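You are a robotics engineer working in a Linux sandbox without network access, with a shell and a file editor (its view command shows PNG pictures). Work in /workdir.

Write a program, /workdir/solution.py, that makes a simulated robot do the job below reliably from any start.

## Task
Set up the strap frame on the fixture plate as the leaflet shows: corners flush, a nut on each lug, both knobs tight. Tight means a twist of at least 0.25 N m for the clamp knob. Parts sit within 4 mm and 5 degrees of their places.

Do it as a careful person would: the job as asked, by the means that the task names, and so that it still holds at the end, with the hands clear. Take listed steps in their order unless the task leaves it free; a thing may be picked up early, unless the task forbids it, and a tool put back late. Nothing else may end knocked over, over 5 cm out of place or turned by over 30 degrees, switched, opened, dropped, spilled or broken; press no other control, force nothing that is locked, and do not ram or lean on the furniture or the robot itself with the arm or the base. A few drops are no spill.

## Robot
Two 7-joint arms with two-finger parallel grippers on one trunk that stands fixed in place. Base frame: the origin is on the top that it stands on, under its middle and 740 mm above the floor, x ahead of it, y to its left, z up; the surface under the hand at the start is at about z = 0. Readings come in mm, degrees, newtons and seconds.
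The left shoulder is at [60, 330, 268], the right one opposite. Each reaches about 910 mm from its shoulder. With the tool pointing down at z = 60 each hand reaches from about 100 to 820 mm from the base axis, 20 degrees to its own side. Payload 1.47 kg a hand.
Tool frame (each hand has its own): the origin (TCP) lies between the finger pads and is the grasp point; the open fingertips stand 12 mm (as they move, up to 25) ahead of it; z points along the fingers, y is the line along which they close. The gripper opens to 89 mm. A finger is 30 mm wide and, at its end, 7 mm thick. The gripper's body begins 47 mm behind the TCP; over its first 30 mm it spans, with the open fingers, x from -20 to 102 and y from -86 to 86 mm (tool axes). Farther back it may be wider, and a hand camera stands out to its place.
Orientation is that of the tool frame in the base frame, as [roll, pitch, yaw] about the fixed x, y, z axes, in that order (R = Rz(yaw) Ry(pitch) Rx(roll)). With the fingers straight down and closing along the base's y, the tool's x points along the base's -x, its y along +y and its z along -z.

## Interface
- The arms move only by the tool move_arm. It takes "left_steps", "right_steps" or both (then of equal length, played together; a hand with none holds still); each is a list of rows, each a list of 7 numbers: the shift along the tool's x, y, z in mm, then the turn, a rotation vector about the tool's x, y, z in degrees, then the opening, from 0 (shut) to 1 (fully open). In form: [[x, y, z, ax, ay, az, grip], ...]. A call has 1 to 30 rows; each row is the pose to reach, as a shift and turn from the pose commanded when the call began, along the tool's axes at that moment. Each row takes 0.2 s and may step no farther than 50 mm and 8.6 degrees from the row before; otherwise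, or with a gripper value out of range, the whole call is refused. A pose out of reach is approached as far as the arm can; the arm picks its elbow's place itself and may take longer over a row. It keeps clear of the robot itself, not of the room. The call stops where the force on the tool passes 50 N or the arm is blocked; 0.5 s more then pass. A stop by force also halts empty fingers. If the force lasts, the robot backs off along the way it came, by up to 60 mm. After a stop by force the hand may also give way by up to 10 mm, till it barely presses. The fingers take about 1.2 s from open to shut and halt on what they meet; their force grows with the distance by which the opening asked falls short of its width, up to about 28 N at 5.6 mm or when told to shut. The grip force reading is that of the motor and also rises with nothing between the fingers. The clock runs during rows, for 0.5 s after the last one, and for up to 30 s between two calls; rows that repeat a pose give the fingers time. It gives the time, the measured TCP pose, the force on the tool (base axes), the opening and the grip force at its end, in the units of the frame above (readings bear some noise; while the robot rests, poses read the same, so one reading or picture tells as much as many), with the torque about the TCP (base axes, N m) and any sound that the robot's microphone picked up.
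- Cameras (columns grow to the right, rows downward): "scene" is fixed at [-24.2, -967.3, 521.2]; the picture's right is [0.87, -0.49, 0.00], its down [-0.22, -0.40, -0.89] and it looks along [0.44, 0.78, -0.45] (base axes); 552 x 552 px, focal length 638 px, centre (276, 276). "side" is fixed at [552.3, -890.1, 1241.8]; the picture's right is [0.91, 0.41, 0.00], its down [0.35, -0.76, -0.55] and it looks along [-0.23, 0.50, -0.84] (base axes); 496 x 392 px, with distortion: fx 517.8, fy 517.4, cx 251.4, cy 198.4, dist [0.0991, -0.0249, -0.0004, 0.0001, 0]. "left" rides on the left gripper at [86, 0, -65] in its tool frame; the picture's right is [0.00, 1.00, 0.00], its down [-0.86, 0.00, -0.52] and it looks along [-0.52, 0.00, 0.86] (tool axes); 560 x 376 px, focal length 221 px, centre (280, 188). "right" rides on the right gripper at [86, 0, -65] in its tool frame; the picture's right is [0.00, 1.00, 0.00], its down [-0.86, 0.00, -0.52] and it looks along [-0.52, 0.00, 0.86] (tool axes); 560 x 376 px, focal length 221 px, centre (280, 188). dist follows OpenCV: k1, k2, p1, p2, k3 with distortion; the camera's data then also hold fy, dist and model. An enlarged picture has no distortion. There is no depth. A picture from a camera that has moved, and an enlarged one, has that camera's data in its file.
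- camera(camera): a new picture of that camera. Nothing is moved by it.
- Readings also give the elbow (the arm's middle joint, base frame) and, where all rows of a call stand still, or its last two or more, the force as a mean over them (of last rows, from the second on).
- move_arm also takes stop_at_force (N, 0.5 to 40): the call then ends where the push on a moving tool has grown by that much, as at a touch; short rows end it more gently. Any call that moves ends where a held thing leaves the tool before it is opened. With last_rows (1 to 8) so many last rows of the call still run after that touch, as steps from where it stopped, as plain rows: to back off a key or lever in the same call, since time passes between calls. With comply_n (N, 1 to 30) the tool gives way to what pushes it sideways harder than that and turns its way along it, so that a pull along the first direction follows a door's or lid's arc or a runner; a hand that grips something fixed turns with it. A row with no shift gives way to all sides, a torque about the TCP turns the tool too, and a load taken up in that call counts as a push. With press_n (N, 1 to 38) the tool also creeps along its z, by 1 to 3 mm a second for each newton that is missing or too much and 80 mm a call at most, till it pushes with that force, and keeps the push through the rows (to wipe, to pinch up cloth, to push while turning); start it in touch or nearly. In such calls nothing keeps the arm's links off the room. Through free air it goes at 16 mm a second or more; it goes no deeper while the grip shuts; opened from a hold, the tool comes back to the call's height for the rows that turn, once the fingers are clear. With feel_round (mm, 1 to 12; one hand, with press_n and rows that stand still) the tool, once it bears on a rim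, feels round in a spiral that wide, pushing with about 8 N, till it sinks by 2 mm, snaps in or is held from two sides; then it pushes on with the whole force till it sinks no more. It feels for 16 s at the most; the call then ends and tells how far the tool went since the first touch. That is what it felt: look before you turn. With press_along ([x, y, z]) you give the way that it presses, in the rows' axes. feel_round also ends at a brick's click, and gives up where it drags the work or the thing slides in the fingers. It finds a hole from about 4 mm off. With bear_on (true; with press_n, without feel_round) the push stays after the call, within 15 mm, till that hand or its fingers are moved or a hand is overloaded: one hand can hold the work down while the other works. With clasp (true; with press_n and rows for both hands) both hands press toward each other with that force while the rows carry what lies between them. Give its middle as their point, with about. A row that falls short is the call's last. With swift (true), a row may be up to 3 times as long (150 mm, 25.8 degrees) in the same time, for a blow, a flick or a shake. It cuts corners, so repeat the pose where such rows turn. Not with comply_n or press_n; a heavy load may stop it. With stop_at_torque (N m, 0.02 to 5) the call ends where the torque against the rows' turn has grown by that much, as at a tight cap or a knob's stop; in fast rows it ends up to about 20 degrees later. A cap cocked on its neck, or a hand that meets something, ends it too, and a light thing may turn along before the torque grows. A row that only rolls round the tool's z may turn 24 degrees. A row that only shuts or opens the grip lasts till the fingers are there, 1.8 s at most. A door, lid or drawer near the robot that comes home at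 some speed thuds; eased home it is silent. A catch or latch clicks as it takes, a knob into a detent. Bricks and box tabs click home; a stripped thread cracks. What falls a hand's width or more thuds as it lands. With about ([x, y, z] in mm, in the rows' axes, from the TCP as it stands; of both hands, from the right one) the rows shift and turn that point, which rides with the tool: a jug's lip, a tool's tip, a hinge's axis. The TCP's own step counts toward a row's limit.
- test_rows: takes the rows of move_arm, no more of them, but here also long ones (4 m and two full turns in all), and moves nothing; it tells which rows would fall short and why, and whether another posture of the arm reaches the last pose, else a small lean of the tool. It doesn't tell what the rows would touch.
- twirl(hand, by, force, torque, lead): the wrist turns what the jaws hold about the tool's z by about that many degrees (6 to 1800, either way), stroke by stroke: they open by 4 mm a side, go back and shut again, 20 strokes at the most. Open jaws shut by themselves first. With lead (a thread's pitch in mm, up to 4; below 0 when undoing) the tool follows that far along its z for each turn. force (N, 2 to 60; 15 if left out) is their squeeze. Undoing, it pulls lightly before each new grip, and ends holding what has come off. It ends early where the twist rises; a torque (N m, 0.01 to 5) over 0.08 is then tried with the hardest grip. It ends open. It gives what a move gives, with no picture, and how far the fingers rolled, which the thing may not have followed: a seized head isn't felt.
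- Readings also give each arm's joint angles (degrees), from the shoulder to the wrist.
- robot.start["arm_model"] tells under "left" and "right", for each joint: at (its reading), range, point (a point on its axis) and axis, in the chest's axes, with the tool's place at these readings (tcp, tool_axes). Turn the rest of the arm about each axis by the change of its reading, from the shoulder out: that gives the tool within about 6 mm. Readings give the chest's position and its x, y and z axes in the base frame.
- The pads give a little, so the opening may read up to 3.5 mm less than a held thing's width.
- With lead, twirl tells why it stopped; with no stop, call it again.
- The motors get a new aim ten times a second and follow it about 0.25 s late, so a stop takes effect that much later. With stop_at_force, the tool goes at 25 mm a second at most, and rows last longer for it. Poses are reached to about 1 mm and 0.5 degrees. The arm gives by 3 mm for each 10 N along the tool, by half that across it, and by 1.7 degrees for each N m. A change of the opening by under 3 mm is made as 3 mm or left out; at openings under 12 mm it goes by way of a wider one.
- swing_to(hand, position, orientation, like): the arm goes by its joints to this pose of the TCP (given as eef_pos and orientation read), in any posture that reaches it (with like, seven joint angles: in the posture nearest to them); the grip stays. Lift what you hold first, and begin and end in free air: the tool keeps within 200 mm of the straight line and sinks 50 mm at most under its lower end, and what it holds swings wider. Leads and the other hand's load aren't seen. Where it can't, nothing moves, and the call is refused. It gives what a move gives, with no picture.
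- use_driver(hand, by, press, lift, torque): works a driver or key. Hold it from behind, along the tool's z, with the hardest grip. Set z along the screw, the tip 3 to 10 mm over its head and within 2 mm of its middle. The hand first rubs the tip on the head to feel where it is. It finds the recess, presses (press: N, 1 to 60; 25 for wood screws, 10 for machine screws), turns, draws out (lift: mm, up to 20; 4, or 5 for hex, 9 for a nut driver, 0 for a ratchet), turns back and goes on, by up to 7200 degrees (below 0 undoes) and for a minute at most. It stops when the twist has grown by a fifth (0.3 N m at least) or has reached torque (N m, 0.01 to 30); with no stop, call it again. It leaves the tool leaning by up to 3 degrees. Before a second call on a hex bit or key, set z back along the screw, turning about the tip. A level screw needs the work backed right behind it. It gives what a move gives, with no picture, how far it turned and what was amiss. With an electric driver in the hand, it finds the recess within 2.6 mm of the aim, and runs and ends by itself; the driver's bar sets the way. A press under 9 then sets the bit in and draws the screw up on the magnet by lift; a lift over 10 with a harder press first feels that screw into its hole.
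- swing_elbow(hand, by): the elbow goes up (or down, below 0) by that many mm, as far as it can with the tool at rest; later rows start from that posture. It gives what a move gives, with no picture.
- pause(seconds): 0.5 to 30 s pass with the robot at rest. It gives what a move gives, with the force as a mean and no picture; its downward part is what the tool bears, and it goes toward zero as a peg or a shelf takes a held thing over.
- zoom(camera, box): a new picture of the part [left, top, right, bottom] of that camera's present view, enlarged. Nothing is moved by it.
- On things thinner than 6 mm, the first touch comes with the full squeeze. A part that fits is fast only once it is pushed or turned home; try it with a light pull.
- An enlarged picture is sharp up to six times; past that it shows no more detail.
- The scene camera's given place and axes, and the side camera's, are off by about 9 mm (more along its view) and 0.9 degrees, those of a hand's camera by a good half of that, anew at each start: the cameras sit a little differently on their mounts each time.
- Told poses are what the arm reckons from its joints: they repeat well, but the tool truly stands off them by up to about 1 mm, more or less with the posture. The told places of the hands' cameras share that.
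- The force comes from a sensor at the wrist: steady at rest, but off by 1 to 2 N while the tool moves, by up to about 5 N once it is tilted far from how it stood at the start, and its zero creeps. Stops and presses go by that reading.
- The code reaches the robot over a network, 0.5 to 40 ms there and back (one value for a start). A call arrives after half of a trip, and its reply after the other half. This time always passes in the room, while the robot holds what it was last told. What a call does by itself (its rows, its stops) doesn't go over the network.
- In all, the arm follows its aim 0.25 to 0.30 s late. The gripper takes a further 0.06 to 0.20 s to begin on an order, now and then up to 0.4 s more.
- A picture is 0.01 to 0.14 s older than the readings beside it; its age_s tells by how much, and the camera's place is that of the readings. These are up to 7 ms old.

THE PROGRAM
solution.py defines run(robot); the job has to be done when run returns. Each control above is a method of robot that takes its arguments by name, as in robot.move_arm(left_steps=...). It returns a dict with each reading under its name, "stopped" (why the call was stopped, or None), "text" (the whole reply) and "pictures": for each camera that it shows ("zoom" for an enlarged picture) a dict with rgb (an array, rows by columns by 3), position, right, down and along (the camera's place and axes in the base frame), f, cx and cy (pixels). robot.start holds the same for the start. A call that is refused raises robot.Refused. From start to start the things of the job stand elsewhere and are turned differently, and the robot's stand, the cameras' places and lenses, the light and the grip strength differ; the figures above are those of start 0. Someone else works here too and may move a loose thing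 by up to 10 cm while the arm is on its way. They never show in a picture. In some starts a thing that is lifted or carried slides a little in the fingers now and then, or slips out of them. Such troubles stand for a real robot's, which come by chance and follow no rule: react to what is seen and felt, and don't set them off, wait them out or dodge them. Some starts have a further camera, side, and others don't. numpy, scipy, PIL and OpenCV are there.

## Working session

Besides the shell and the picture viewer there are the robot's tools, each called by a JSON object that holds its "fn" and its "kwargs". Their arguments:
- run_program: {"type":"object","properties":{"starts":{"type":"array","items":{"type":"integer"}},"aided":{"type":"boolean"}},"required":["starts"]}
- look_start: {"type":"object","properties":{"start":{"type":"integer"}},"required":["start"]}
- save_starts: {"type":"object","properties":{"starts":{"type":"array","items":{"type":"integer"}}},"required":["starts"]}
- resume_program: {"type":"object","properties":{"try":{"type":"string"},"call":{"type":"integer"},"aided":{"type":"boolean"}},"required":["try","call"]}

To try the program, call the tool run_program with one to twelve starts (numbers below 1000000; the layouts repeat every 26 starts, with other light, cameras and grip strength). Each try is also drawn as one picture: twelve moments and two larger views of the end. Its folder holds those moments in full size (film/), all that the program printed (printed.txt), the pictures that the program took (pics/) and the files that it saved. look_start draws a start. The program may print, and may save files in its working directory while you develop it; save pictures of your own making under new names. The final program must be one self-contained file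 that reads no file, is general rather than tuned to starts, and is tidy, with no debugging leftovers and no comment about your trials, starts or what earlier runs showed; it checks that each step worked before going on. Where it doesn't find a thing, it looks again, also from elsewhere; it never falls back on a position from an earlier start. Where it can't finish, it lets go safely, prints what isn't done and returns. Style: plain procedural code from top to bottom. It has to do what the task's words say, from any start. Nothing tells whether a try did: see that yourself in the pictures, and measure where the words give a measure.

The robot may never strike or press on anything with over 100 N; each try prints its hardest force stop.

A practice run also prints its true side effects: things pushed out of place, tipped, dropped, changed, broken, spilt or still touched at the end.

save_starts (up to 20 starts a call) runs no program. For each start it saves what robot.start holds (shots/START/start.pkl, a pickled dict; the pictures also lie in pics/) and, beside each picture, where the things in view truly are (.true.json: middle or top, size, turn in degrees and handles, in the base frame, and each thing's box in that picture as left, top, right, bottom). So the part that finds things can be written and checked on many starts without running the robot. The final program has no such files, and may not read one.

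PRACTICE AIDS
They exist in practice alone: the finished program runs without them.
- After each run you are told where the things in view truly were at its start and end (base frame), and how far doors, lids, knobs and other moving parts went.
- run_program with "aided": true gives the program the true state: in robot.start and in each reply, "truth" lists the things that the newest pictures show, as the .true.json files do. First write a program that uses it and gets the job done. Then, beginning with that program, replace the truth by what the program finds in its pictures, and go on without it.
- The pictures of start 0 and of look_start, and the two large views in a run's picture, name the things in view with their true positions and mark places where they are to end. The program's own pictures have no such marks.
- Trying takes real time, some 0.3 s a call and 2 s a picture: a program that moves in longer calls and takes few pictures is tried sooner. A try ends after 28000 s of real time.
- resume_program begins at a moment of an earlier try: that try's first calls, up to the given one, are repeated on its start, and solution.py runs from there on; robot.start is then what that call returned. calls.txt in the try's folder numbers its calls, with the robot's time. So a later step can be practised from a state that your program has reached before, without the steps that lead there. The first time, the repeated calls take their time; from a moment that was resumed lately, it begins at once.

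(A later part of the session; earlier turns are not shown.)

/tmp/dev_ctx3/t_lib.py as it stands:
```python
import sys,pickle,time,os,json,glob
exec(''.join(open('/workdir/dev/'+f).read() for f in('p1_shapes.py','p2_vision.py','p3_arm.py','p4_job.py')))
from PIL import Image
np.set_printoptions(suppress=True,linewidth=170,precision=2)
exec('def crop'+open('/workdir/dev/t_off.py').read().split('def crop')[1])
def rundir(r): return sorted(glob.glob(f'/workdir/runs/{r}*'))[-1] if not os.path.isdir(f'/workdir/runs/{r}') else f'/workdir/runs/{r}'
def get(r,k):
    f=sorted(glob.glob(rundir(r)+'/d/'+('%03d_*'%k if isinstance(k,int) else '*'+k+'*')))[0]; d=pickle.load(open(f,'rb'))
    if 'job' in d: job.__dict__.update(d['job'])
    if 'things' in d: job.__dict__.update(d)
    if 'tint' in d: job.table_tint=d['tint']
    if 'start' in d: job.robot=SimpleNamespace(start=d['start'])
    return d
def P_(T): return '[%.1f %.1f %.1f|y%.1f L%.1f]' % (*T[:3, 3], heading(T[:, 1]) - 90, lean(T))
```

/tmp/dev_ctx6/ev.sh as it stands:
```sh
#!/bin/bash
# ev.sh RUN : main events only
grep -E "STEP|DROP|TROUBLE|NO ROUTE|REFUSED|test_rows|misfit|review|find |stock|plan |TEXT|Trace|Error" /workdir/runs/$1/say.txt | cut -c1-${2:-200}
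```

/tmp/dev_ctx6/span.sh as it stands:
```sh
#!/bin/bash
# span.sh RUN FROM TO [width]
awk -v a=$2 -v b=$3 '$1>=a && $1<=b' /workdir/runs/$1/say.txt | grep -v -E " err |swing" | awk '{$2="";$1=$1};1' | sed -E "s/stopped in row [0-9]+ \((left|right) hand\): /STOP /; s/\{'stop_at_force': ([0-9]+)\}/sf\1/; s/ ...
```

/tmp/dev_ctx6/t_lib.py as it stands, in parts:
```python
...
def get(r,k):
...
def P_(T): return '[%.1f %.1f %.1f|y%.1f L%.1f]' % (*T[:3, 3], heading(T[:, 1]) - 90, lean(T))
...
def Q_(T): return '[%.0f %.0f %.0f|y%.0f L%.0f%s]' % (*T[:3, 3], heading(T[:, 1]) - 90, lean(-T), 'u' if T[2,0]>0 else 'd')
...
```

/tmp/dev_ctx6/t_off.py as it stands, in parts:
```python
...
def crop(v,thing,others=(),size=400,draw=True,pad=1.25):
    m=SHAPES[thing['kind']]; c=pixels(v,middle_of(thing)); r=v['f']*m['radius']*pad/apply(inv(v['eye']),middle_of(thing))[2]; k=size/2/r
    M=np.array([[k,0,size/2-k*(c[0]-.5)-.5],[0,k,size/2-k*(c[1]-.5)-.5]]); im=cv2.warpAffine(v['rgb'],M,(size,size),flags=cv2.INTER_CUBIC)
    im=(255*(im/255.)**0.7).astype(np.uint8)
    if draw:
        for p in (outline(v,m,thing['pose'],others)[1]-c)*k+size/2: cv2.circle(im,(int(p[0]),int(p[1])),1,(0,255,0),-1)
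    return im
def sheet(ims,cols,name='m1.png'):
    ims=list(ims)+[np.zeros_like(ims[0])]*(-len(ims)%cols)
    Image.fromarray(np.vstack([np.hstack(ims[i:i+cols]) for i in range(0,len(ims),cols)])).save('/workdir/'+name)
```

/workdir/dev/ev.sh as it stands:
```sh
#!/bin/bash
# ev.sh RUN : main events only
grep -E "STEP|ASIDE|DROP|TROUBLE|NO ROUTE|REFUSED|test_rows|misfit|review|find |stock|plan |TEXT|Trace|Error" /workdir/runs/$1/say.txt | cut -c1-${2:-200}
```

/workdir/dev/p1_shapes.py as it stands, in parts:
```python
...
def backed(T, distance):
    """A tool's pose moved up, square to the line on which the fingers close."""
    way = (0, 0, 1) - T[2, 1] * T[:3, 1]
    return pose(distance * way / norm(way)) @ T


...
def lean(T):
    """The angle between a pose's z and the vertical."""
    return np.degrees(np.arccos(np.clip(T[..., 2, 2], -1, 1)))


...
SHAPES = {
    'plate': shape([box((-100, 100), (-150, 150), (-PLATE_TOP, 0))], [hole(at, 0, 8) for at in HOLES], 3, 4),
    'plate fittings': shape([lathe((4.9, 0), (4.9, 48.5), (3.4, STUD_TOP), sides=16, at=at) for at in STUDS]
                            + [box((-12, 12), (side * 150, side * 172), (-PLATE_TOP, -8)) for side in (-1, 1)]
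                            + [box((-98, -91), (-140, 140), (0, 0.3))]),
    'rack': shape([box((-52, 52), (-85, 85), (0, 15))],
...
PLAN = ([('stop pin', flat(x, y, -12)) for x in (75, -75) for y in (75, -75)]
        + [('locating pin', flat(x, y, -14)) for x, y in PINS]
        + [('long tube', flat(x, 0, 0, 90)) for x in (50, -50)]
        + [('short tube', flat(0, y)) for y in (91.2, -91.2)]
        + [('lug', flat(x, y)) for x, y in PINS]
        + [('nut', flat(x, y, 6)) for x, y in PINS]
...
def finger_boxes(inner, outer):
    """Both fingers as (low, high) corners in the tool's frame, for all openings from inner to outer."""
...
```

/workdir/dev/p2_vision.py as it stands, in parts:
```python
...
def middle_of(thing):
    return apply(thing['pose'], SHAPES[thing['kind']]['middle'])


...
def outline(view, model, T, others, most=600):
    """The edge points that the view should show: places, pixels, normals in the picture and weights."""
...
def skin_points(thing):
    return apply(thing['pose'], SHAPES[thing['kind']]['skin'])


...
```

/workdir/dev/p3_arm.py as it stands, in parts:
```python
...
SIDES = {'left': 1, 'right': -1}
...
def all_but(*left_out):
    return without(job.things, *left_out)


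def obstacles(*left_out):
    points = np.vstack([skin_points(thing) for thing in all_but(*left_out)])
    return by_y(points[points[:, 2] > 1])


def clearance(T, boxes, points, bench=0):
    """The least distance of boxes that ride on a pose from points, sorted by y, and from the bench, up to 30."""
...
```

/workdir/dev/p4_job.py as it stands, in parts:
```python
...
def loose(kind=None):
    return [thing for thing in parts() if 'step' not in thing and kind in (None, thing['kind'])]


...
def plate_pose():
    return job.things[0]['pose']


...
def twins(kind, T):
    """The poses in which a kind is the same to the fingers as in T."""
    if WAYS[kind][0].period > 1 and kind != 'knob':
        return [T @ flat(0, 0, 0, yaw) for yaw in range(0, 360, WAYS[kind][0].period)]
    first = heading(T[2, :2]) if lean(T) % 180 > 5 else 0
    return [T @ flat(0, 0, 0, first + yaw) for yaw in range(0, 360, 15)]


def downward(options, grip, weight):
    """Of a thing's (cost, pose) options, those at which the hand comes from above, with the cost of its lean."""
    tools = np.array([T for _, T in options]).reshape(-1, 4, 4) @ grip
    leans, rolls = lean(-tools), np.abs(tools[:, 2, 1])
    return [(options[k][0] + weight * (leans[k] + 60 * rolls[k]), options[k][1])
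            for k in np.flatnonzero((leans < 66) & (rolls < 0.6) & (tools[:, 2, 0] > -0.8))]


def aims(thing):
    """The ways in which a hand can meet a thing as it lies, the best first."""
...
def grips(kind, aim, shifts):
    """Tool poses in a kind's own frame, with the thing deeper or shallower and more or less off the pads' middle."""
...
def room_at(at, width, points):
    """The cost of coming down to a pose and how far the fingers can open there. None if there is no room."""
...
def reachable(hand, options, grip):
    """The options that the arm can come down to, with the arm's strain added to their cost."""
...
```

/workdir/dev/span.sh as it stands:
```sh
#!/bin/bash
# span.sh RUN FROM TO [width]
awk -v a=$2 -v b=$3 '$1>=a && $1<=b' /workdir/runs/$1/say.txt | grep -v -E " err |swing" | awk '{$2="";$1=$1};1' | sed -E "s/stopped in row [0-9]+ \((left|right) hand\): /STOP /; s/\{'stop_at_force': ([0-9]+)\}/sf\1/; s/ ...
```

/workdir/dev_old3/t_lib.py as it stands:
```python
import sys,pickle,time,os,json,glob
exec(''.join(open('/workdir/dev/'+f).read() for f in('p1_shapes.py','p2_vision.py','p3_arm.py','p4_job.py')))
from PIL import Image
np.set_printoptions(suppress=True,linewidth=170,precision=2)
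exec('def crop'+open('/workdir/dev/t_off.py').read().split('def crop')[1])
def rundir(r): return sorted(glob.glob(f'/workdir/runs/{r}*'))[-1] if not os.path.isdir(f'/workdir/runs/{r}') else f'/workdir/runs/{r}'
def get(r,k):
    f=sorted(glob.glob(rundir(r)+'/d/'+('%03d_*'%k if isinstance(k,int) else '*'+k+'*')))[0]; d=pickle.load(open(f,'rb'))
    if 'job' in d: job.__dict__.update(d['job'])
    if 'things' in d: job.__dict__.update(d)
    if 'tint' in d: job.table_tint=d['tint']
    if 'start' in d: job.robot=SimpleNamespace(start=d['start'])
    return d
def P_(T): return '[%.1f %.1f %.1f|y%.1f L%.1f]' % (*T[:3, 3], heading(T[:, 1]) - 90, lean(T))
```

```bash
cd /workdir; sed -n '/^def free_spots/,/^def plan_set_down/p' dev/p4_job.py
```

```text
def free_spots(thing, hand):
    """Bare places on the bench that are handy for an arm, and not far from a thing or from the plate."""
    xs, ys = (np.arange(low, high, 5.0) for low, high in BENCH)
    room = 5 * cv2.distanceTransform(np.uint8(job.bare & (relief(all_but(thing), xs, ys) == 0)), cv2.DIST_L2, 5)
    away, reach, from_plate = (np.hypot(xs[:, None] - x, ys - y)
                               for x, y, _ in (middle_of(thing), shoulder(hand), plate_pose()[:3, 3]))
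    worth = (np.minimum(room, SHAPES[thing['kind']]['radius'] + 60) - 0.04 * (away + from_plate)
             - 0.4 * np.abs(reach - np.clip(reach, 340, 540)) - 0.5 * np.maximum(130 - xs, 0)[:, None])
    worth, spots = np.float32(np.where((room < 35) | (from_plate > 470), -np.inf, worth)), []
    while len(spots) < 4 and np.isfinite(worth.max()):
        i, j = np.unravel_index(worth.argmax(), worth.shape)
        spots.append((0.02 * (100 - worth[i, j]), xs[i], ys[j]))
        cv2.circle(worth, (int(j), int(i)), 18, -np.inf, -1)
    return spots


def rests(thing, way):
    """The goals, for a hand and a grip, of setting a thing on the bench so that it falls into a way.
    One that will still have to be stood up is to point at the arm, with room on that side."""
    corners, middle, bounds = (SHAPES[thing['kind']][name] for name in ('corners', 'middle', 'bounds'))
    points, on_side, spots = obstacles(thing), 45 < lean(way.pose) < 135, {hand: [] for hand in SIDES}
    bounds = [bounds] + [((-40, -40, 0), (40, 40, 170))] * int(on_side)
    for hand in SIDES:
        for cost, x, y in free_spots(thing, hand):
            for spot in (flat(x, y, 0, yaw) for yaw in range(0, 360, 30)):
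                askew = np.radians(heading((spot @ way.pose)[:, 2]) - heading(shoulder(hand)[:2] - (x, y)))
                if clearance(spot @ way.pose, bounds, points, -np.inf) > 15:
                    spots[hand].append((cost + 1.5 * (1 - np.cos(askew)) * on_side, spot))

    def goals_for(hand, grip):
        leans, axis, goals = RELEASES @ grip[:3, :3].T, 2 * on_side, []
        off, strain = np.abs(lean(leans) - lean(way.pose)), lean(-RELEASES) + 60 * np.abs(RELEASES[:, 2, 1])
        for k in {np.where(off <= most, strain, 999).argmin() for most in (0.6, way.slack / 2, way.slack)
                  if off.min() <= most}:
            axes = turn((0, 0, heading(way.pose[:, axis]) - heading(leans[k][:, axis]))) @ leans[k]
            rest = pose((*-axes[:2] @ middle, -(corners @ axes[2]).min()), axes)
            goals += [(cost + 3 * off[k] / way.slack, spot @ rest) for cost, spot in spots[hand]]
        return goals

    return goals_for


def plan_set_down(thing):
```

```bash
cd /workdir; cat > /tmp/v2.py <<'E'
exec(open('/workdir/dev/t_lib.py').read())
get('020_start1','stock'); d=get('020_start1',314); V=d['views']
get('020_start1',315); k=[t for t in loose('knob')][0]; print(P_(k['pose']))
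ims=[crop(v,k,all_but(k),300,pad=1.8) for v in V]
for n in (316,317,325,326):
    try: e=get('020_start1',n)
    except Exception as x: continue
    if 'T' in e: ims.append(crop(e['views'][0],dict(kind=e['kind'],pose=e['T']),(),300,pad=1.8)); print(n,e['share'],P_(e['T0']),P_(e['T']))
sheet(ims,4)
E
OMP_NUM_THREADS=1 python /tmp/v2.py
```

```text
[383.7 478.7 18.0|y-60.1 L90.0]
316 0.38275895038312285 [383.7 478.7 18.0|y-60.1 L90.0] [387.9 488.5 18.0|y-57.8 L90.0]
317 0.3829660479478372 [387.9 488.5 18.0|y-57.8 L90.0] [386.3 489.7 18.0|y-53.7 L90.0]
325 0.2000761969503367 [387.9 488.5 18.0|y-57.8 L90.0] [391.2 490.2 18.0|y-54.3 L90.0]
326 0.4897102618792606 [391.2 490.2 18.0|y-54.3 L90.0] [383.4 477.8 18.0|y-61.4 L90.0]
```

View /workdir/m1.png

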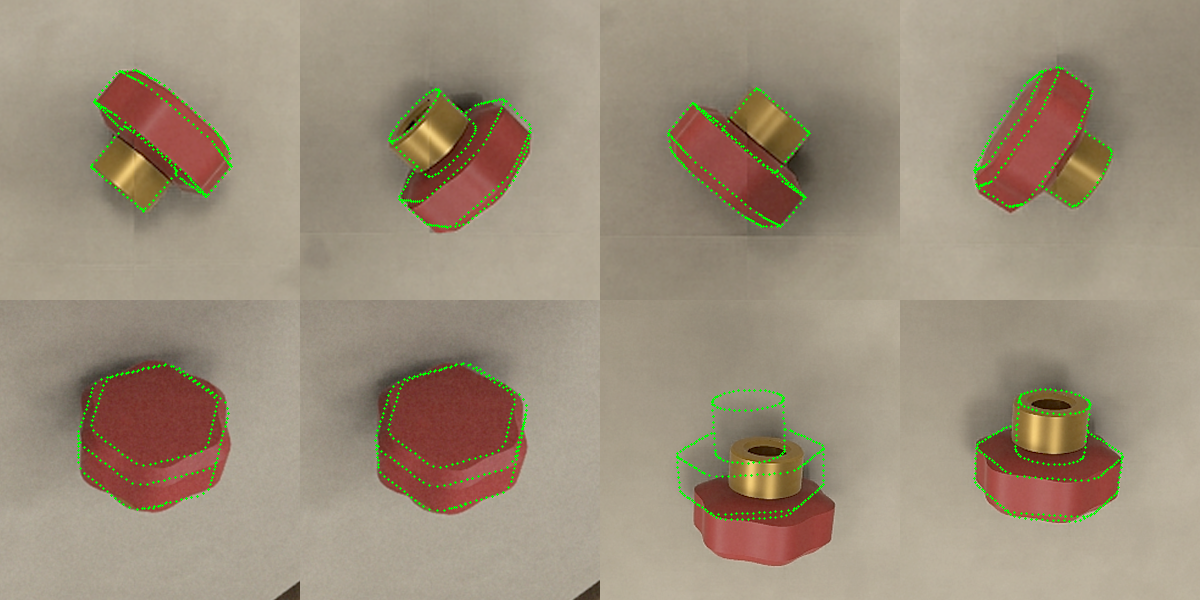

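```bash
cd /workdir; cat > /tmp/t.py <<'E'
exec(open('/workdir/dev/t_lib.py').read())
get('020_start2','stock'); get('020_start2',94)
th=[t for t in loose('locating pin')][0]; print(P_(th['pose']), th['pose'][:3,2], middle_of(th), skin_points(th)[:,2].min())
goal=plate_pose()@PLAN[5][1]; G=[(0,T) for T in twins(th['kind'],goal)]; points=obstacles(th)
for aim in aims(th):
    goals=downward(G,aim.grip,1/30)
    if not goals: continue
    variants=list(grips(th['kind'],aim,(0,5,-5,9,-9,12,-12)))
    ok=[(g,T) for _,g in variants for _,T in aim.picks if room_at(T@g,aim.width,points)]
    best=max([clearance(backed(T@g,1.6),finger_boxes(aim.width,aim.width+7),points) for _,g in variants for _,T in aim.picks],default=None)
    if abs(aim.cost)<1.6: print('w',aim.width,'c%.1f'%aim.cost,Q_(aim.picks[0][1]@aim.grip),'place lean %.0f'%lean(-aim.grip),len(variants),len(ok),best,[len(reachable(h,aim.picks,aim.grip)) for h in SIDES],[len(reachable(h,goals,aim.grip)) for h in SIDES])
E
OMP_NUM_THREADS=1 python /tmp/t.py | head -70
```

```text
[167.1 206.4 11.4|y-120.1 L100.0] [-0.49 -0.85 -0.17] [155.2  185.92   7.19] 0.12866581404320954
w 8 c0.0 [144 167 26|y60 L34d] place lean 66 11 0 -3.2985694408191897 [5, 1] [0, 0]
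w 8 c0.3 [141 162 25|y60 L34d] place lean 66 17 0 2.369856334828187 [4, 1] [3, 10]
w 8 c0.3 [147 172 28|y60 L34d] place lean 66 8 0 -5.052644892171344 [5, 1] [0, 0]
w 8 c0.0 [143 165 25|y60 L40d] place lean 60 14 0 3.336326692946834 [3, 1] [4, 12]
w 8 c0.3 [140 160 24|y60 L40d] place lean 60 19 0 2.294437626945257 [3, 1] [6, 14]
w 8 c0.3 [146 170 26|y60 L40d] place lean 60 8 0 -6.54917360572275 [4, 1] [4, 11]
w 8 c0.0 [142 164 23|y60 L46d] place lean 54 14 0 3.305400491539629 [1, 0] [6, 13]
w 8 c0.3 [139 158 22|y60 L46d] place lean 54 19 0 2.2635114255380486 [1, 1] [6, 13]
w 8 c0.3 [145 169 24|y60 L46d] place lean 54 8 0 -7.881487048215854 [1, 0] [6, 13]
w 8 c0.0 [141 162 21|y60 L52d] place lean 48 17 0 3.3193056305424875 [0, 0] [6, 13]
w 8 c0.0 [150 158 19|y-114 L59u] place lean 48 18 0 3.319305630542484 [0, 0] [4, 17]
w 15.7 c1.5 [156 187 31|y60 L34d] place lean 66 14 2 7.363688115474259 [4, 1] [0, 0]
w 8 c0.3 [138 157 20|y60 L52d] place lean 48 21 0 2.277416564540907 [0, 0] [6, 13]
w 8 c0.3 [144 167 22|y60 L52d] place lean 48 12 0 4.361194696544068 [1, 0] [6, 13]
w 8 c0.3 [147 153 18|y-114 L59u] place lean 48 21 0 2.2774165645409035 [0, 0] [4, 17]
w 8 c0.3 [153 163 20|y-114 L59u] place lean 48 12 0 4.361194696544064 [0, 0] [4, 17]
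w 8 c0.0 [148 157 17|y-114 L64u] place lean 42 18 0 3.377889762342651 [0, 0] [9, 17]
w 15.7 c1.5 [155 186 29|y60 L40d] place lean 60 14 0 7.304652467506521 [5, 1] [0, 0]
w 8 c0.3 [145 152 16|y-114 L64u] place lean 42 21 0 2.3360006963410704 [0, 0] [9, 17]
w 8 c0.3 [151 162 18|y-114 L64u] place lean 42 12 0 4.419778828344231 [0, 0] [8, 17]
w 8 c0.0 [143 158 16|y-117 L65u] place lean 36 21 0 3.480511026932625 [0, 0] [10, 16]
w 15.7 c1.5 [154 184 28|y60 L46d] place lean 54 14 0 7.292292136948557 [4, 0] [6, 12]
w 8 c0.3 [140 153 15|y-117 L65u] place lean 36 21 0 2.438621960931041 [0, 0] [10, 16]
w 8 c0.3 [146 163 17|y-117 L65u] place lean 36 11 0 4.522400092934202 [0, 0] [10, 16]
w 15.7 c1.5 [153 182 26|y60 L52d] place lean 48 14 0 7.326742546168504 [1, 0] [6, 13]
w 15.7 c1.5 [161 178 23|y-114 L59u] place lean 48 14 1 7.3267425461685 [0, 0] [4, 17]
w 15.7 c1.5 [160 177 21|y-114 L64u] place lean 42 14 0 7.40762624927374 [0, 0] [8, 17]
w 15.7 c1.5 [155 178 21|y-117 L65u] place lean 36 14 0 7.534057067487055 [0, 0] [10, 17]
w 8 c0.0 [134 165 17|y54 L64d] place lean 42 18 0 -3.4294558791679783 [0, 0] [8, 13]
w 8 c0.3 [131 160 16|y54 L64d] place lean 42 21 0 -4.471344945169562 [0, 0] [8, 13]
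w 8 c0.3 [137 170 18|y54 L64d] place lean 42 12 0 -2.387566813166398 [0, 0] [8, 13]
w 15.7 c1.5 [145 186 21|y54 L64d] place lean 42 14 0 -1.2725135363150635 [0, 0] [7, 13]
```

```bash
cd /workdir; for r in 020_start3 020_start10 020_start12; do echo == $r; dev/ev.sh $r 215 | grep -v -E "misfit|review|TEXT|stock" | grep -B4 -A0 -E "TROUBLE (the fing|.*not)" ; done; grep -n -i "50 N\|passed" runs/020_start10/say.txt | cut -c1-250 | head
```

```text
== 020_start3
 269   392 plan stop pin [452.2 -270.6 12.5|y-4.0 L90.0] 1s None 40
 269   392 ASIDE stop pin [452.2 -270.6 12.5|y-4.0 L90.0]
 269   393 plan stop pin [452.2 -270.6 12.5|y-4.0 L90.0] 1s None 41
 269   415 plan stop pin [452.2 -270.6 12.5|y-4.0 L90.0] 22s right cost 3.7 w42 pick [473.2 -272.0 27.6|y86.0 L0.0] -> [193.2 145.5 12.5|y-60.0 L90.0] tool [175.0 135.0 27.6|y-60.0 L0.0] open 56/56 hover 0.0 
 278   437 TROUBLE the fingers met something on their way down to the stop pin
--
 366   499 plan stop pin [452.2 -270.8 12.5|y-4.2 L90.0] 1s None 49
 366   499 ASIDE stop pin [452.2 -270.8 12.5|y-4.2 L90.0]
 366   500 plan stop pin [452.2 -270.8 12.5|y-4.2 L90.0] 1s None 50
 366   520 plan stop pin [452.2 -270.8 12.5|y-4.2 L90.0] 20s right cost 3.7 w42 pick [473.1 -272.3 27.6|y-94.2 L0.0] -> [193.2 145.5 12.5|y-211.1 L90.0] tool [175.0 135.0 27.6|y-240.0 L0.0] open 56/56 hover 0.0 
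 375   537 TROUBLE the fingers met something on their way down to the stop pin
--
1050  1198 plan locating pin [404.5 98.4 11.1|y-215.7 L80.3] 3s right cost 12.2 w8 pick [372.0 121.7 30.1|y-35.7 L33.7] -> [241.7 115.0 0.4|y0.0 L4.0] tool [264.5 115.0 38.3|y0.0 L62.0] open 22/22 hover 0.0 
1080  1232 STEP 5 locating pin [ -25. -125.] 144
1109  1253 find 145 4v r65 NEW locating pin 0.87 [242.2 115.5 0.0|y-2.6 L0.0];
1109  1253 plan locating pin [242.2 115.5 0.0|y-2.6 L0.0] 0s right cost 1.3 w8 pick [242.2 115.5 47.0|y-107.6 L0.0] -> [305.8 -244.8 4.0|y-164.9 L0.0] tool [305.8 -244.8 50.9|y-164.9 L0.0] open 22/22 hover 0.0 
1146  1323 TROUBLE the locating pin does not go into its place
== 020_start10
1285  1463 find 244 4v r51 NEW nut 0.70 [559.1 28.4 8.5|y29.7 L90.0];
1285  1463 plan nut [559.1 28.4 8.5|y29.7 L90.0] 0s None 245
1285  1463 ASIDE nut [559.1 28.4 8.5|y29.7 L90.0]
1285  1482 plan nut [559.1 28.4 8.5|y29.7 L90.0] 19s left cost 11.3 w20 pick [561.4 24.5 32.3|y-240.3 L12.0] -> [501.8 1.9 7.1|y-120.0 L56.0] tool [493.5 6.6 29.3|y-210.0 L46.0] open 27/34 hover 0.0 
1296  1503 TROUBLE the fingers met something on their way down to the nut
--
1401  1595 find 260 4v r51 NEW nut 0.66 [559.1 28.5 8.5|y29.5 L90.0];
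1401  1595 plan nut [559.1 28.5 8.5|y29.5 L90.0] 0s None 261
1401  1595 ASIDE nut [559.1 28.5 8.5|y29.5 L90.0]
1401  1620 plan nut [559.1 28.5 8.5|y29.5 L90.0] 25s left cost 12.3 w20 pick [561.3 24.5 32.3|y-240.5 L12.0] -> [501.8 1.9 7.1|y-120.0 L56.0] tool [493.5 6.6 29.3|y-210.0 L46.0] open 27/34 hover 0.0 
1412  1644 TROUBLE the fingers met something on their way down to the nut
== 020_start12
 432   579 STEP 6 long tube [50.  0.] 86
 432   580 plan long tube [255.9 442.1 0.0|y89.5 L0.0] 1s left cost 2.9 w25 pick [256.0 445.9 30.3|y-90.5 L12.0] -> [380.9 80.8 18.0|y90.0 L0.0] tool [380.9 77.0 48.4|y90.0 L12.0] open 39/39 hover 0.0 
 462   610 STEP 7 long tube [-50.   0.] 98
 462   614 plan long tube [193.4 261.5 0.0|y87.4 L0.0] 4s right cost 5.1 w25 pick [193.0 252.0 33.7|y87.4 L24.0] -> [280.9 80.9 18.0|y-90.0 L0.0] tool [280.9 90.3 51.8|y-90.0 L24.0] open 39/39 hover 0.0 
 480   632 TROUBLE the long tube is not where it was
--
1178  1416 ASIDE washer [333.9 135.8 66.7|y-106.4 L50.2]
1178  1422 plan washer [333.9 135.8 66.7|y-106.4 L50.2] 6s left cost 8.7 w28 pick [328.0 125.1 83.7|y61.2 L15.8] -> [167.0 -125.0 12.0|y0.0 L59.0] tool [179.0 -125.0 29.1|y0.0 L55.0] open 42/42 hover 0.0 
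1197  1452 STEP 16 washer [ 0. 50.] 282
1197  1453 plan washer [197.1 96.8 0.0|y-0.8 L0.0] 1s right cost 2.0 w28 pick [197.1 96.8 25.1|y-105.8 L0.0] -> [330.9 130.8 53.0|y-120.0 L0.0] tool [330.9 130.8 78.2|y-120.0 L0.0] open 42/42 hover 0.0 
1217  1472 TROUBLE the fingers met something on their way down to the washer
--
1306  1559 STEP 16 washer [ 0. 50.] 297
1306  1559 plan washer [171.6 -125.8 -0.0|y1.4 L0.0] 0s left cost 1.6 w28 pick [171.6 -125.8 25.1|y-253.6 L0.0] -> [330.9 130.8 53.0|y-210.0 L0.0] tool [330.9 130.8 78.2|y-210.0 L0.0] open 42/42 hover 0.0 
1332  1590 STEP 17 washer [  0. -50.] 308
1332  1591 plan washer [197.1 96.6 0.0|y-5.6 L0.0] 0s right cost 1.7 w28 pick [197.1 96.6 25.1|y-80.6 L0.0] -> [330.8 30.8 53.0|y-120.0 L0.0] tool [330.8 30.8 78.2|y-120.0 L0.0] open 42/42 hover 0.0 
1350  1608 TROUBLE the fingers met something on their way down to the washer
1215:1231  1392       move_ l [354.3 305.2  60.3] F [0.6 0.2 0.7] w 16.8 24.1 t1325 {'stop_at_force': 7} stopped in row 13 (left hand): the force on the tool passed its limit at 50 N (the readings are from after the stop); the commanded pose is now t
1217:1232  1422    TEXT ["left joints allow a turn about the tool's z of: [220.0, -220.0]", 'the left tool went since the first touch: [-0.3, -0.3, -11.1]', 'stops so far: 1, the hardest at 50 N', 'stopped in row 1 (left hand): it sank and bears agai
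1594:1655  1884    TEXT ["left joints allow a turn about the tool's z of: [190.0, -150.0]", 'the left tool went since the first touch: [-2.1, 1.8, -26.0]', 'stops so far: 1, the hardest at 50 N', 'stopped in row 1 (left hand): it sank and bears again
1642:1687  1925    TEXT ["right joints allow a turn about the tool's z of: [200.0, -200.0]", 'the right tool went since the first touch: [-0.9, -1.8, -2.4]', 'stops so far: 1, the hardest at 50 N', 'stopped in row 1 (right hand): it sank and bears ag
1703:1750  1993    TEXT ["left joints allow a turn about the tool's z of: [180.0, -160.0]", 'the left tool went since the first touch: [-4.4, -0.4, -16.6]', 'stops so far: 1, the hardest at 50 N', 'stopped in row 1 (left hand): it sank and bears agai
1751:1782  2030    TEXT ["right joints allow a turn about the tool's z of: [210.0, -210.0]", 'the right tool went since the first touch: [-0.6, -1.3, -8.1]', 'stops so far: 1, the hardest at 50 N', 'stopped in row 1 (right hand): it sank and bears ag
1817:1847  2137    TEXT ['stops so far: 1, the hardest at 50 N', 'fingers rolled: 1110.0', 'strokes: 7'] [0.03, -0.03, -0.01] [72.4, -37.5, -57.4, 160.3, -40.4, 50.4, -175.2]
1819:1848  2205    TEXT ['stops so far: 1, the hardest at 50 N', 'fingers rolled: 855.0', 'strokes: 7', 'stopped: the twist at the wrist rose to the torque asked for'] [0.07, -0.04, -0.02] [61.4, -29.0, -45.8, 161.6, -29.1, 44.0, -134.6]
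1895:1894  2302    TEXT ['stops so far: 1, the hardest at 50 N', 'fingers rolled: 1070.0', 'strokes: 7'] [0.12, -0.04, 0.0] [45.0, -13.0, -9.1, 154.7, -2.8, 37.7, -161.8]
1897:1895  2352    TEXT ['stops so far: 1, the hardest at 50 N', 'fingers rolled: 900.0', 'strokes: 6'] [0.11, -0.01, 0.0] [41.7, -11.7, -5.3, 154.1, -2.1, 37.8, -162.1]
```

```bash
cd /workdir; dev/span.sh 020_start10 1222 1236 230; echo; dev/span.sh 020_start10 1292 1297; echo; dev/span.sh 020_start3 272 279;  echo; dev/span.sh 020_start12 1210 1218; dev/span.sh 020_start12 1344 1351; echo;  dev/ev.sh 020_start12 215 | awk '$1>=1350 && $1<1480' | grep -v review; echo; dev/span.sh 020_start3 1122 1147 260
```

```text
1222  move_ l [514.3 65.7 150.1] F [0.2 0.1 0.3] w 16.8 23.7 t1314
1226  fit 225 plate_seen plate share 0.83 d [-0.1 0.2 -0.1] [ 0. -0. 0.]
1227  fit 226 check_hold nut share 0.79 d [ 0.5 -0.3 -0.4] [ 0. 0. -0.]
1227  fit 227 check_hold nut share 0.79 d [ 0.2 -0. -0.2] [ 0. 0.1 -0. ]
1228  move_ l [355.1 304.6 105.7] F [0.2 0.1 0.6] w 16.8 23.5 t1320
1229  fit 228 check_hold nut share 0.81 d [ 0.8 0.4 -1.9] [-0.1 -0.1 0. ]
1229  fit 229 check_hold nut share 0.82 d [ 0.6 -0. -0.6] [-0. 0.1 0. ]
1230  move_ l [354. 305.4 86.1] F [0.3 0.1 0.6] w 16.8 23.8 t1322 sf6
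1231  move_ l [354.3 305.2 60.3] F [0.6 0.2 0.7] w 16.8 24.1 t1325 sf7 STOP the force on the tool passed its limit at 50 N (the readings are from after the stop); the commanded pose is now the measured one
1232  move_ l [354.4 305. 49.2] F [-0.2 0.3 1.7] w 16.8 24.3 t1342 {'press_n': 14, 'feel_round': 4, 'press_along': [-0.0031949709946144937, 0.0005252390289218511, 0.9999947581284149]} STOP it sank and bears again, or is held from 
1232  TEXT ["left joints allow a turn about the tool's z of: [220.0, -220.0]", 'the left tool went since the first touch: [-0.3, -0.3, -11.1]', 'stops so far: 1, the hardest at 50 N', 'STOP it sank and bears again, or is held from
1233  move_ l [354.4 305. 49.1] F [0.3 0.2 0.8] w 24.4 0.0 t1343
1234  move_ l [354.7 305.1 150.4] F [0.3 0. 0.6] w 24.4 0.0 t1345
1235  fit 230 plate_seen plate share 0.84 d [-0.2 -0.2 -0.1] [ 0. -0. 0.1]
1236  fit 231 <genexpr> nut share 0.57 d [ 0.3 -0.2 -0.4] [-0. 0. -3.3]
1236  fit 232 <genexpr> nut share 0.29 d [ 0. -0.2 -1. ] [-0. -0. -8.2]
1236  fit 233 <genexpr> nut share 0.57 d [ 0.3 -0.2 -0.3] [-0. 0. 16.2]
1236  misfit nut 0.57 [ 0.3 -0.2 -0.4] 3.3
1236  STEP 12 nut [ 25. 125.] 234
1236  plan nut [355.8 304.8 23.7|y-3.3 L0.0] 4s left cost 3.3 w17 pick [351.8 312.8 51.1|y-243.3 L0.0] -> [355.8 304.8 23.7|y-243.3 L0.0] tool [351.8 312.8 51.1|y-243.3 L0.0] open 31/31 hover 0.0

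1292  fit 246 sight nut share 0.71 d [-0.1 0. 0. ] [-0. 0. -0.3]
1292  fit 247 sight nut share 0.11 d [ 13.1 -15.5 0. ] [-0. -0. -2.2]
1293  move_ l [561.2 25.1 72.4] F [0.1 0.3 0.8] w 44.8 0.0 t1413
1294  fit 248 sight nut share 0.69 d [-0.1 0.2 0. ] [-0. -0. 0.]
1295  move_ l [561.4 24.8 72.5] F [0.1 0.2 0.5] w 26.8 0.0 t1415
1296  move_ l [561.2 24.5 36.9] F [0. 0.4 0.5] w 26.8 0.1 t1419 sf4 STOP touch
1296  TROUBLE the fingers met something on their way down to the nut
1297  move_ l [554.4 36.5 149. ] F [0.2 0.3 0.7] w 26.8 0.0 t1421

273  move_ r [ 473.4 -271.9 150. ] F [-0.2 0.5 0. ] w 56.4 0.1 t332
274  fit 42 sight stop pin share 0.71 d [ 0.1 -0.2 0. ] [ 0. -0. -0.2]
274  fit 43 sight stop pin share 0.71 d [-0. -0. 0.] [ 0. -0. 0.]
275  move_ r [ 473.3 -272.2 57. ] F [0.1 0.4 0.2] w 56.4 0.0 t333
276  fit 44 sight stop pin share 0.64 d [-0.4 -0.7 0. ] [ 0. -0. -0.2]
277  move_ r [ 473.1 -272.2 57.4] F [0.1 0.1 0.5] w 56.4 0.0 t334
278  move_ r [ 473.4 -272.5 32. ] F [-0.1 0.3 0.3] w 56.4 0.1 t337 sf4 STOP touch
278  TROUBLE the fingers met something on their way down to the stop pin
279  move_ r [ 472.6 -272.2 150.5] F [-0.2 0.2 0.2] w 56.4 0.1 t339

1212  move_ r [197.5 96.7 150.3] F [ 1.2 -0.1 -0.6] w 44.7 0.0 t1398
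1213  fit 283 sight washer share 0.62 d [0.7 1.9 0. ] [ 0. 0. -3.3]
1213  fit 284 sight washer share 0.62 d [-0. -0. 0.] [0. 0. 3.2]
1214  move_ r [198.3 99.3 55.6] F [ 1.3 -0.2 -0.6] w 44.7 0.2 t1400
1215  fit 285 sight washer share 0.65 d [-0.4 -0.3 0. ] [ 0. 0. -0.7]
1216  move_ r [197.4 99.1 55.4] F [ 1.2 -0.2 -0.5] w 42.0 0.0 t1401
1217  move_ r [197.9 99. 33.8] F [ 0.9 -0.2 0.3] w 42.0 0.0 t1404 sf4 STOP touch
1217  TROUBLE the fingers met something on their way down to the washer
1218  move_ r [197.5 99. 150.6] F [ 1.2 -0.1 -0.8] w 42.0 0.1 t1405
1345  move_ r [197.9 96.6 149.7] F [ 1.1 -0.2 -0.5] w 44.3 0.1 t1536
1346  fit 309 sight washer share 0.61 d [0.3 1.9 0. ] [ 0. 0. -1.1]
1346  fit 310 sight washer share 0.61 d [ 0. -0. 0.] [0. 0. 1.]
1347  move_ r [197.8 98.7 55. ] F [ 0.9 -0.5 -0.5] w 44.3 0.0 t1537
1348  fit 311 sight washer share 0.66 d [ 0.1 -0.3 0. ] [ 0. 0. -0.1]
1349  move_ r [197.7 98.4 55. ] F [ 0.8 -0.4 -0.2] w 41.6 0.0 t1538
1350  move_ r [198.1 98. 34. ] F [ 1.2 -0.3 0. ] w 41.6 0.0 t1541 sf4 STOP touch
1350  TROUBLE the fingers met something on their way down to the washer
1351  move_ r [198.2 98.5 150.4] F [ 1. -0.4 -0.7] w 41.6 0.1 t1543

1350  1608 TROUBLE the fingers met something on their way down to the washer
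1382  1637 find 312 4v r184 NEW washer 0.94 [197.7 98.5 0.0|y-8.5 L0.0];
1420  1668 find 313 4v r240 NEW
1420  1668 STEP 17 washer [  0. -50.] 314
1420  1669 plan washer [197.0 96.7 0.0|y-4.8 L0.0] 0s right cost 1.7 w28 pick [197.0 96.7 25.1|y-139.8 L0.0] -> [330.8 30.8 53.0|y-120.0 L0.0] tool [330.8 30.8 78.2|y-120.0 L0.0] open 42/42 hover 0.0 
1455  1710    TEXT ["right joints allow a turn about the tool's z of: [190.0, -170.0]", 'the right tool went since the first touch: [-0.2, 0.1, -11.9]', 'stopped in row 1 (right hand): it sank and bears again, or is
1459  1714 misfit washer 0.82 [0.5 0.1 0. ] 0.0

1124  fit 149 plate_seen plate share 0.93 d [ 0.2 -0.1 0.1] [ 0. -0. -0.]
1125  fit 150 check_hold locating pin share 0.89 d [-0. -0.2 0.1] [ 0.2 -0.1 0. ]
1125  fit 151 check_hold locating pin share 0.90 d [ 0.6 -0. -0.5] [ 0. -0.7 -0. ]
1126  move_ r [ 306.6 -243.5 87.8] F [ 0.9 -0.3 0.2] w 8.0 27.7 t1161
1127  fit 152 check_hold locating pin share 0.90 d [-0.2 -0.3 0. ] [ 0. -0.1 0. ]
1127  fit 153 check_hold locating pin share 0.90 d [ 0.5 -0. -0.5] [-0. -0.6 -0. ]
1128  move_ r [ 306.1 -244.3 69.3] F [1.1 1. 0.8] w 8.0 28.2 t1164 sf6
1129  move_ r [ 306.2 -245.3 69.3] F [0.7 1.7 0.5] w 8.0 27.5 t1165 sf6
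1130  move_ r [ 306.2 -245.2 69.3] F [0.9 0.8 0.6] w 8.0 27.9 t1165 sf6
1131  move_ r [ 306.6 -244.9 69.2] F [ 1.9 0.7 -0.6] w 8.0 27.3 t1166 sf7 STOP touch
1132  move_ r [ 308.2 -246. 67.5] F [-0.6 -0.5 0.8] w 8.0 27.8 t1175 {'press_n': 14, 'feel_round': 4, 'press_along': [-0.0039033796796209097, -0.0026373696421442146, 0.9999889038926618]} STOP it sank and bears again, or is held from two sides; the commanded po
1132  TEXT ["right joints allow a turn about the tool's z of: [210.0, -220.0]", 'the right tool went since the first touch: [1.4, -1.8, -1.5]', 'STOP it sank and bears again, or is held from two sides; the commanded pose is now the measured one'] [0.06, 0.19, 
1133  move_ r [ 307.9 -246.1 77.1] F [ 0.5 -0.4 0.3] w 8.0 27.9 t1175
1134  fit 154 check_hold locating pin share 0.51 d [ 1.7 -0.4 0.5] [-0.1 0. -0. ]
1134  fit 155 check_hold locating pin share 0.58 d [-2.1 0. 4.8] [-0.1 -4.2 -0. ]
1135  move_ r [ 305.5 -245.5 70.1] F [1.9 0.7 0.2] w 8.0 27.9 t1177 sf6
1136  move_ r [ 304.9 -245.7 69.3] F [2.3 0.4 0.7] w 8.0 27.7 t1178 sf6
1137  move_ r [ 305.1 -245.6 67.5] F [1.6 0.3 1.1] w 8.0 28.2 t1179 sf7 STOP touch
1138  move_ r [ 308. -246.3 65.9] F [ 0.2 -0.1 1.4] w 8.0 27.7 t1187 {'press_n': 14, 'feel_round': 4, 'press_along': [-0.00386940485502883, -0.0013635691090609563, 0.9999915841572625]} STOP it sank and bears again, or is held from two sides; the commanded pose
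1138  TEXT ["right joints allow a turn about the tool's z of: [210.0, -220.0]", 'the right tool went since the first touch: [3.1, -0.8, -1.6]', 'STOP it sank and bears again, or is held from two sides; the commanded pose is now the measured one'] [-0.02, 0.2, 
1139  move_ r [ 308.8 -246.2 78.1] F [ 0.8 0.2 -0.1] w 8.0 27.6 t1188
1140  fit 156 check_hold locating pin share 0.49 d [-1.3 -0.3 0. ] [-0.3 -0. -0. ]
1140  fit 157 check_hold locating pin share 0.58 d [-2.6 0.1 5.6] [-0.1 -5.1 -0. ]
1141  move_ r [ 306.5 -245.5 69.6] F [1.2 0.2 0.3] w 8.0 27.9 t1190 sf6
1142  move_ r [ 306.4 -245.8 69.6] F [ 1.6 2.1 -0.2] w 8.0 27.6 t1190 sf6
1143  move_ r [ 305.5 -245.8 69.9] F [2.8 0.9 0.5] w 8.0 27.9 t1191 sf6
1144  move_ r [ 305.7 -245.4 65.7] F [ 2.2 -0.3 0.6] w 8.0 28.3 t1192 sf7 STOP touch
1145  move_ r [ 307.1 -244.8 62.4] F [0.9 1.3 6.8] w 8.0 28.1 t1210 {'press_n': 14, 'feel_round': 4, 'press_along': [-0.003914374046083627, 0.003442814466232899, 0.9999864122598756]}
1145  TEXT ["right joints allow a turn about the tool's z of: [200.0, -220.0]", 'the right tool went since the first touch: [0.4, 0.0, -3.3]'] [0.0, 0.1, 0.03] [18.0, -22.4, 1.1, 170.7, 1.1, 31.2, 2.9]
1146  move_ r [ 305. -245.6 73.6] F [ 0.8 -0.1 -0.1] w 8.0 28.4 t1210
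1146  TROUBLE the locating pin does not go into its place
1147  move_ r [ 304.8 -245.6 150.7] F [ 0.9 0.2 -0.1] w 8.0 27.6 t1212
```

```bash
cd /workdir; cat > /tmp/v3.py <<'E'
exec(open('/workdir/dev/t_lib.py').read())
ims=[]
for a in sys.argv[1:]:
    r,k=a.split(':'); e=get(r,int(k)); v=e['views'][0]
    im=(255*(v['rgb']/255.)**0.7).astype(np.uint8).copy()
    for p in outline(v,SHAPES[e['kind']],e['T'],())[1]: cv2.circle(im,(int(p[0]),int(p[1])),1,(0,255,0),-1)
    ims.append(im)
sheet(ims,3)
E
OMP_NUM_THREADS=1 python /tmp/v3.py 020_start10:246 020_start10:248 020_start3:44 020_start3:149 020_start3:152 020_start3:154 020_start12:283 020_start12:285 020_start10:228
```

```text
(no output)
```

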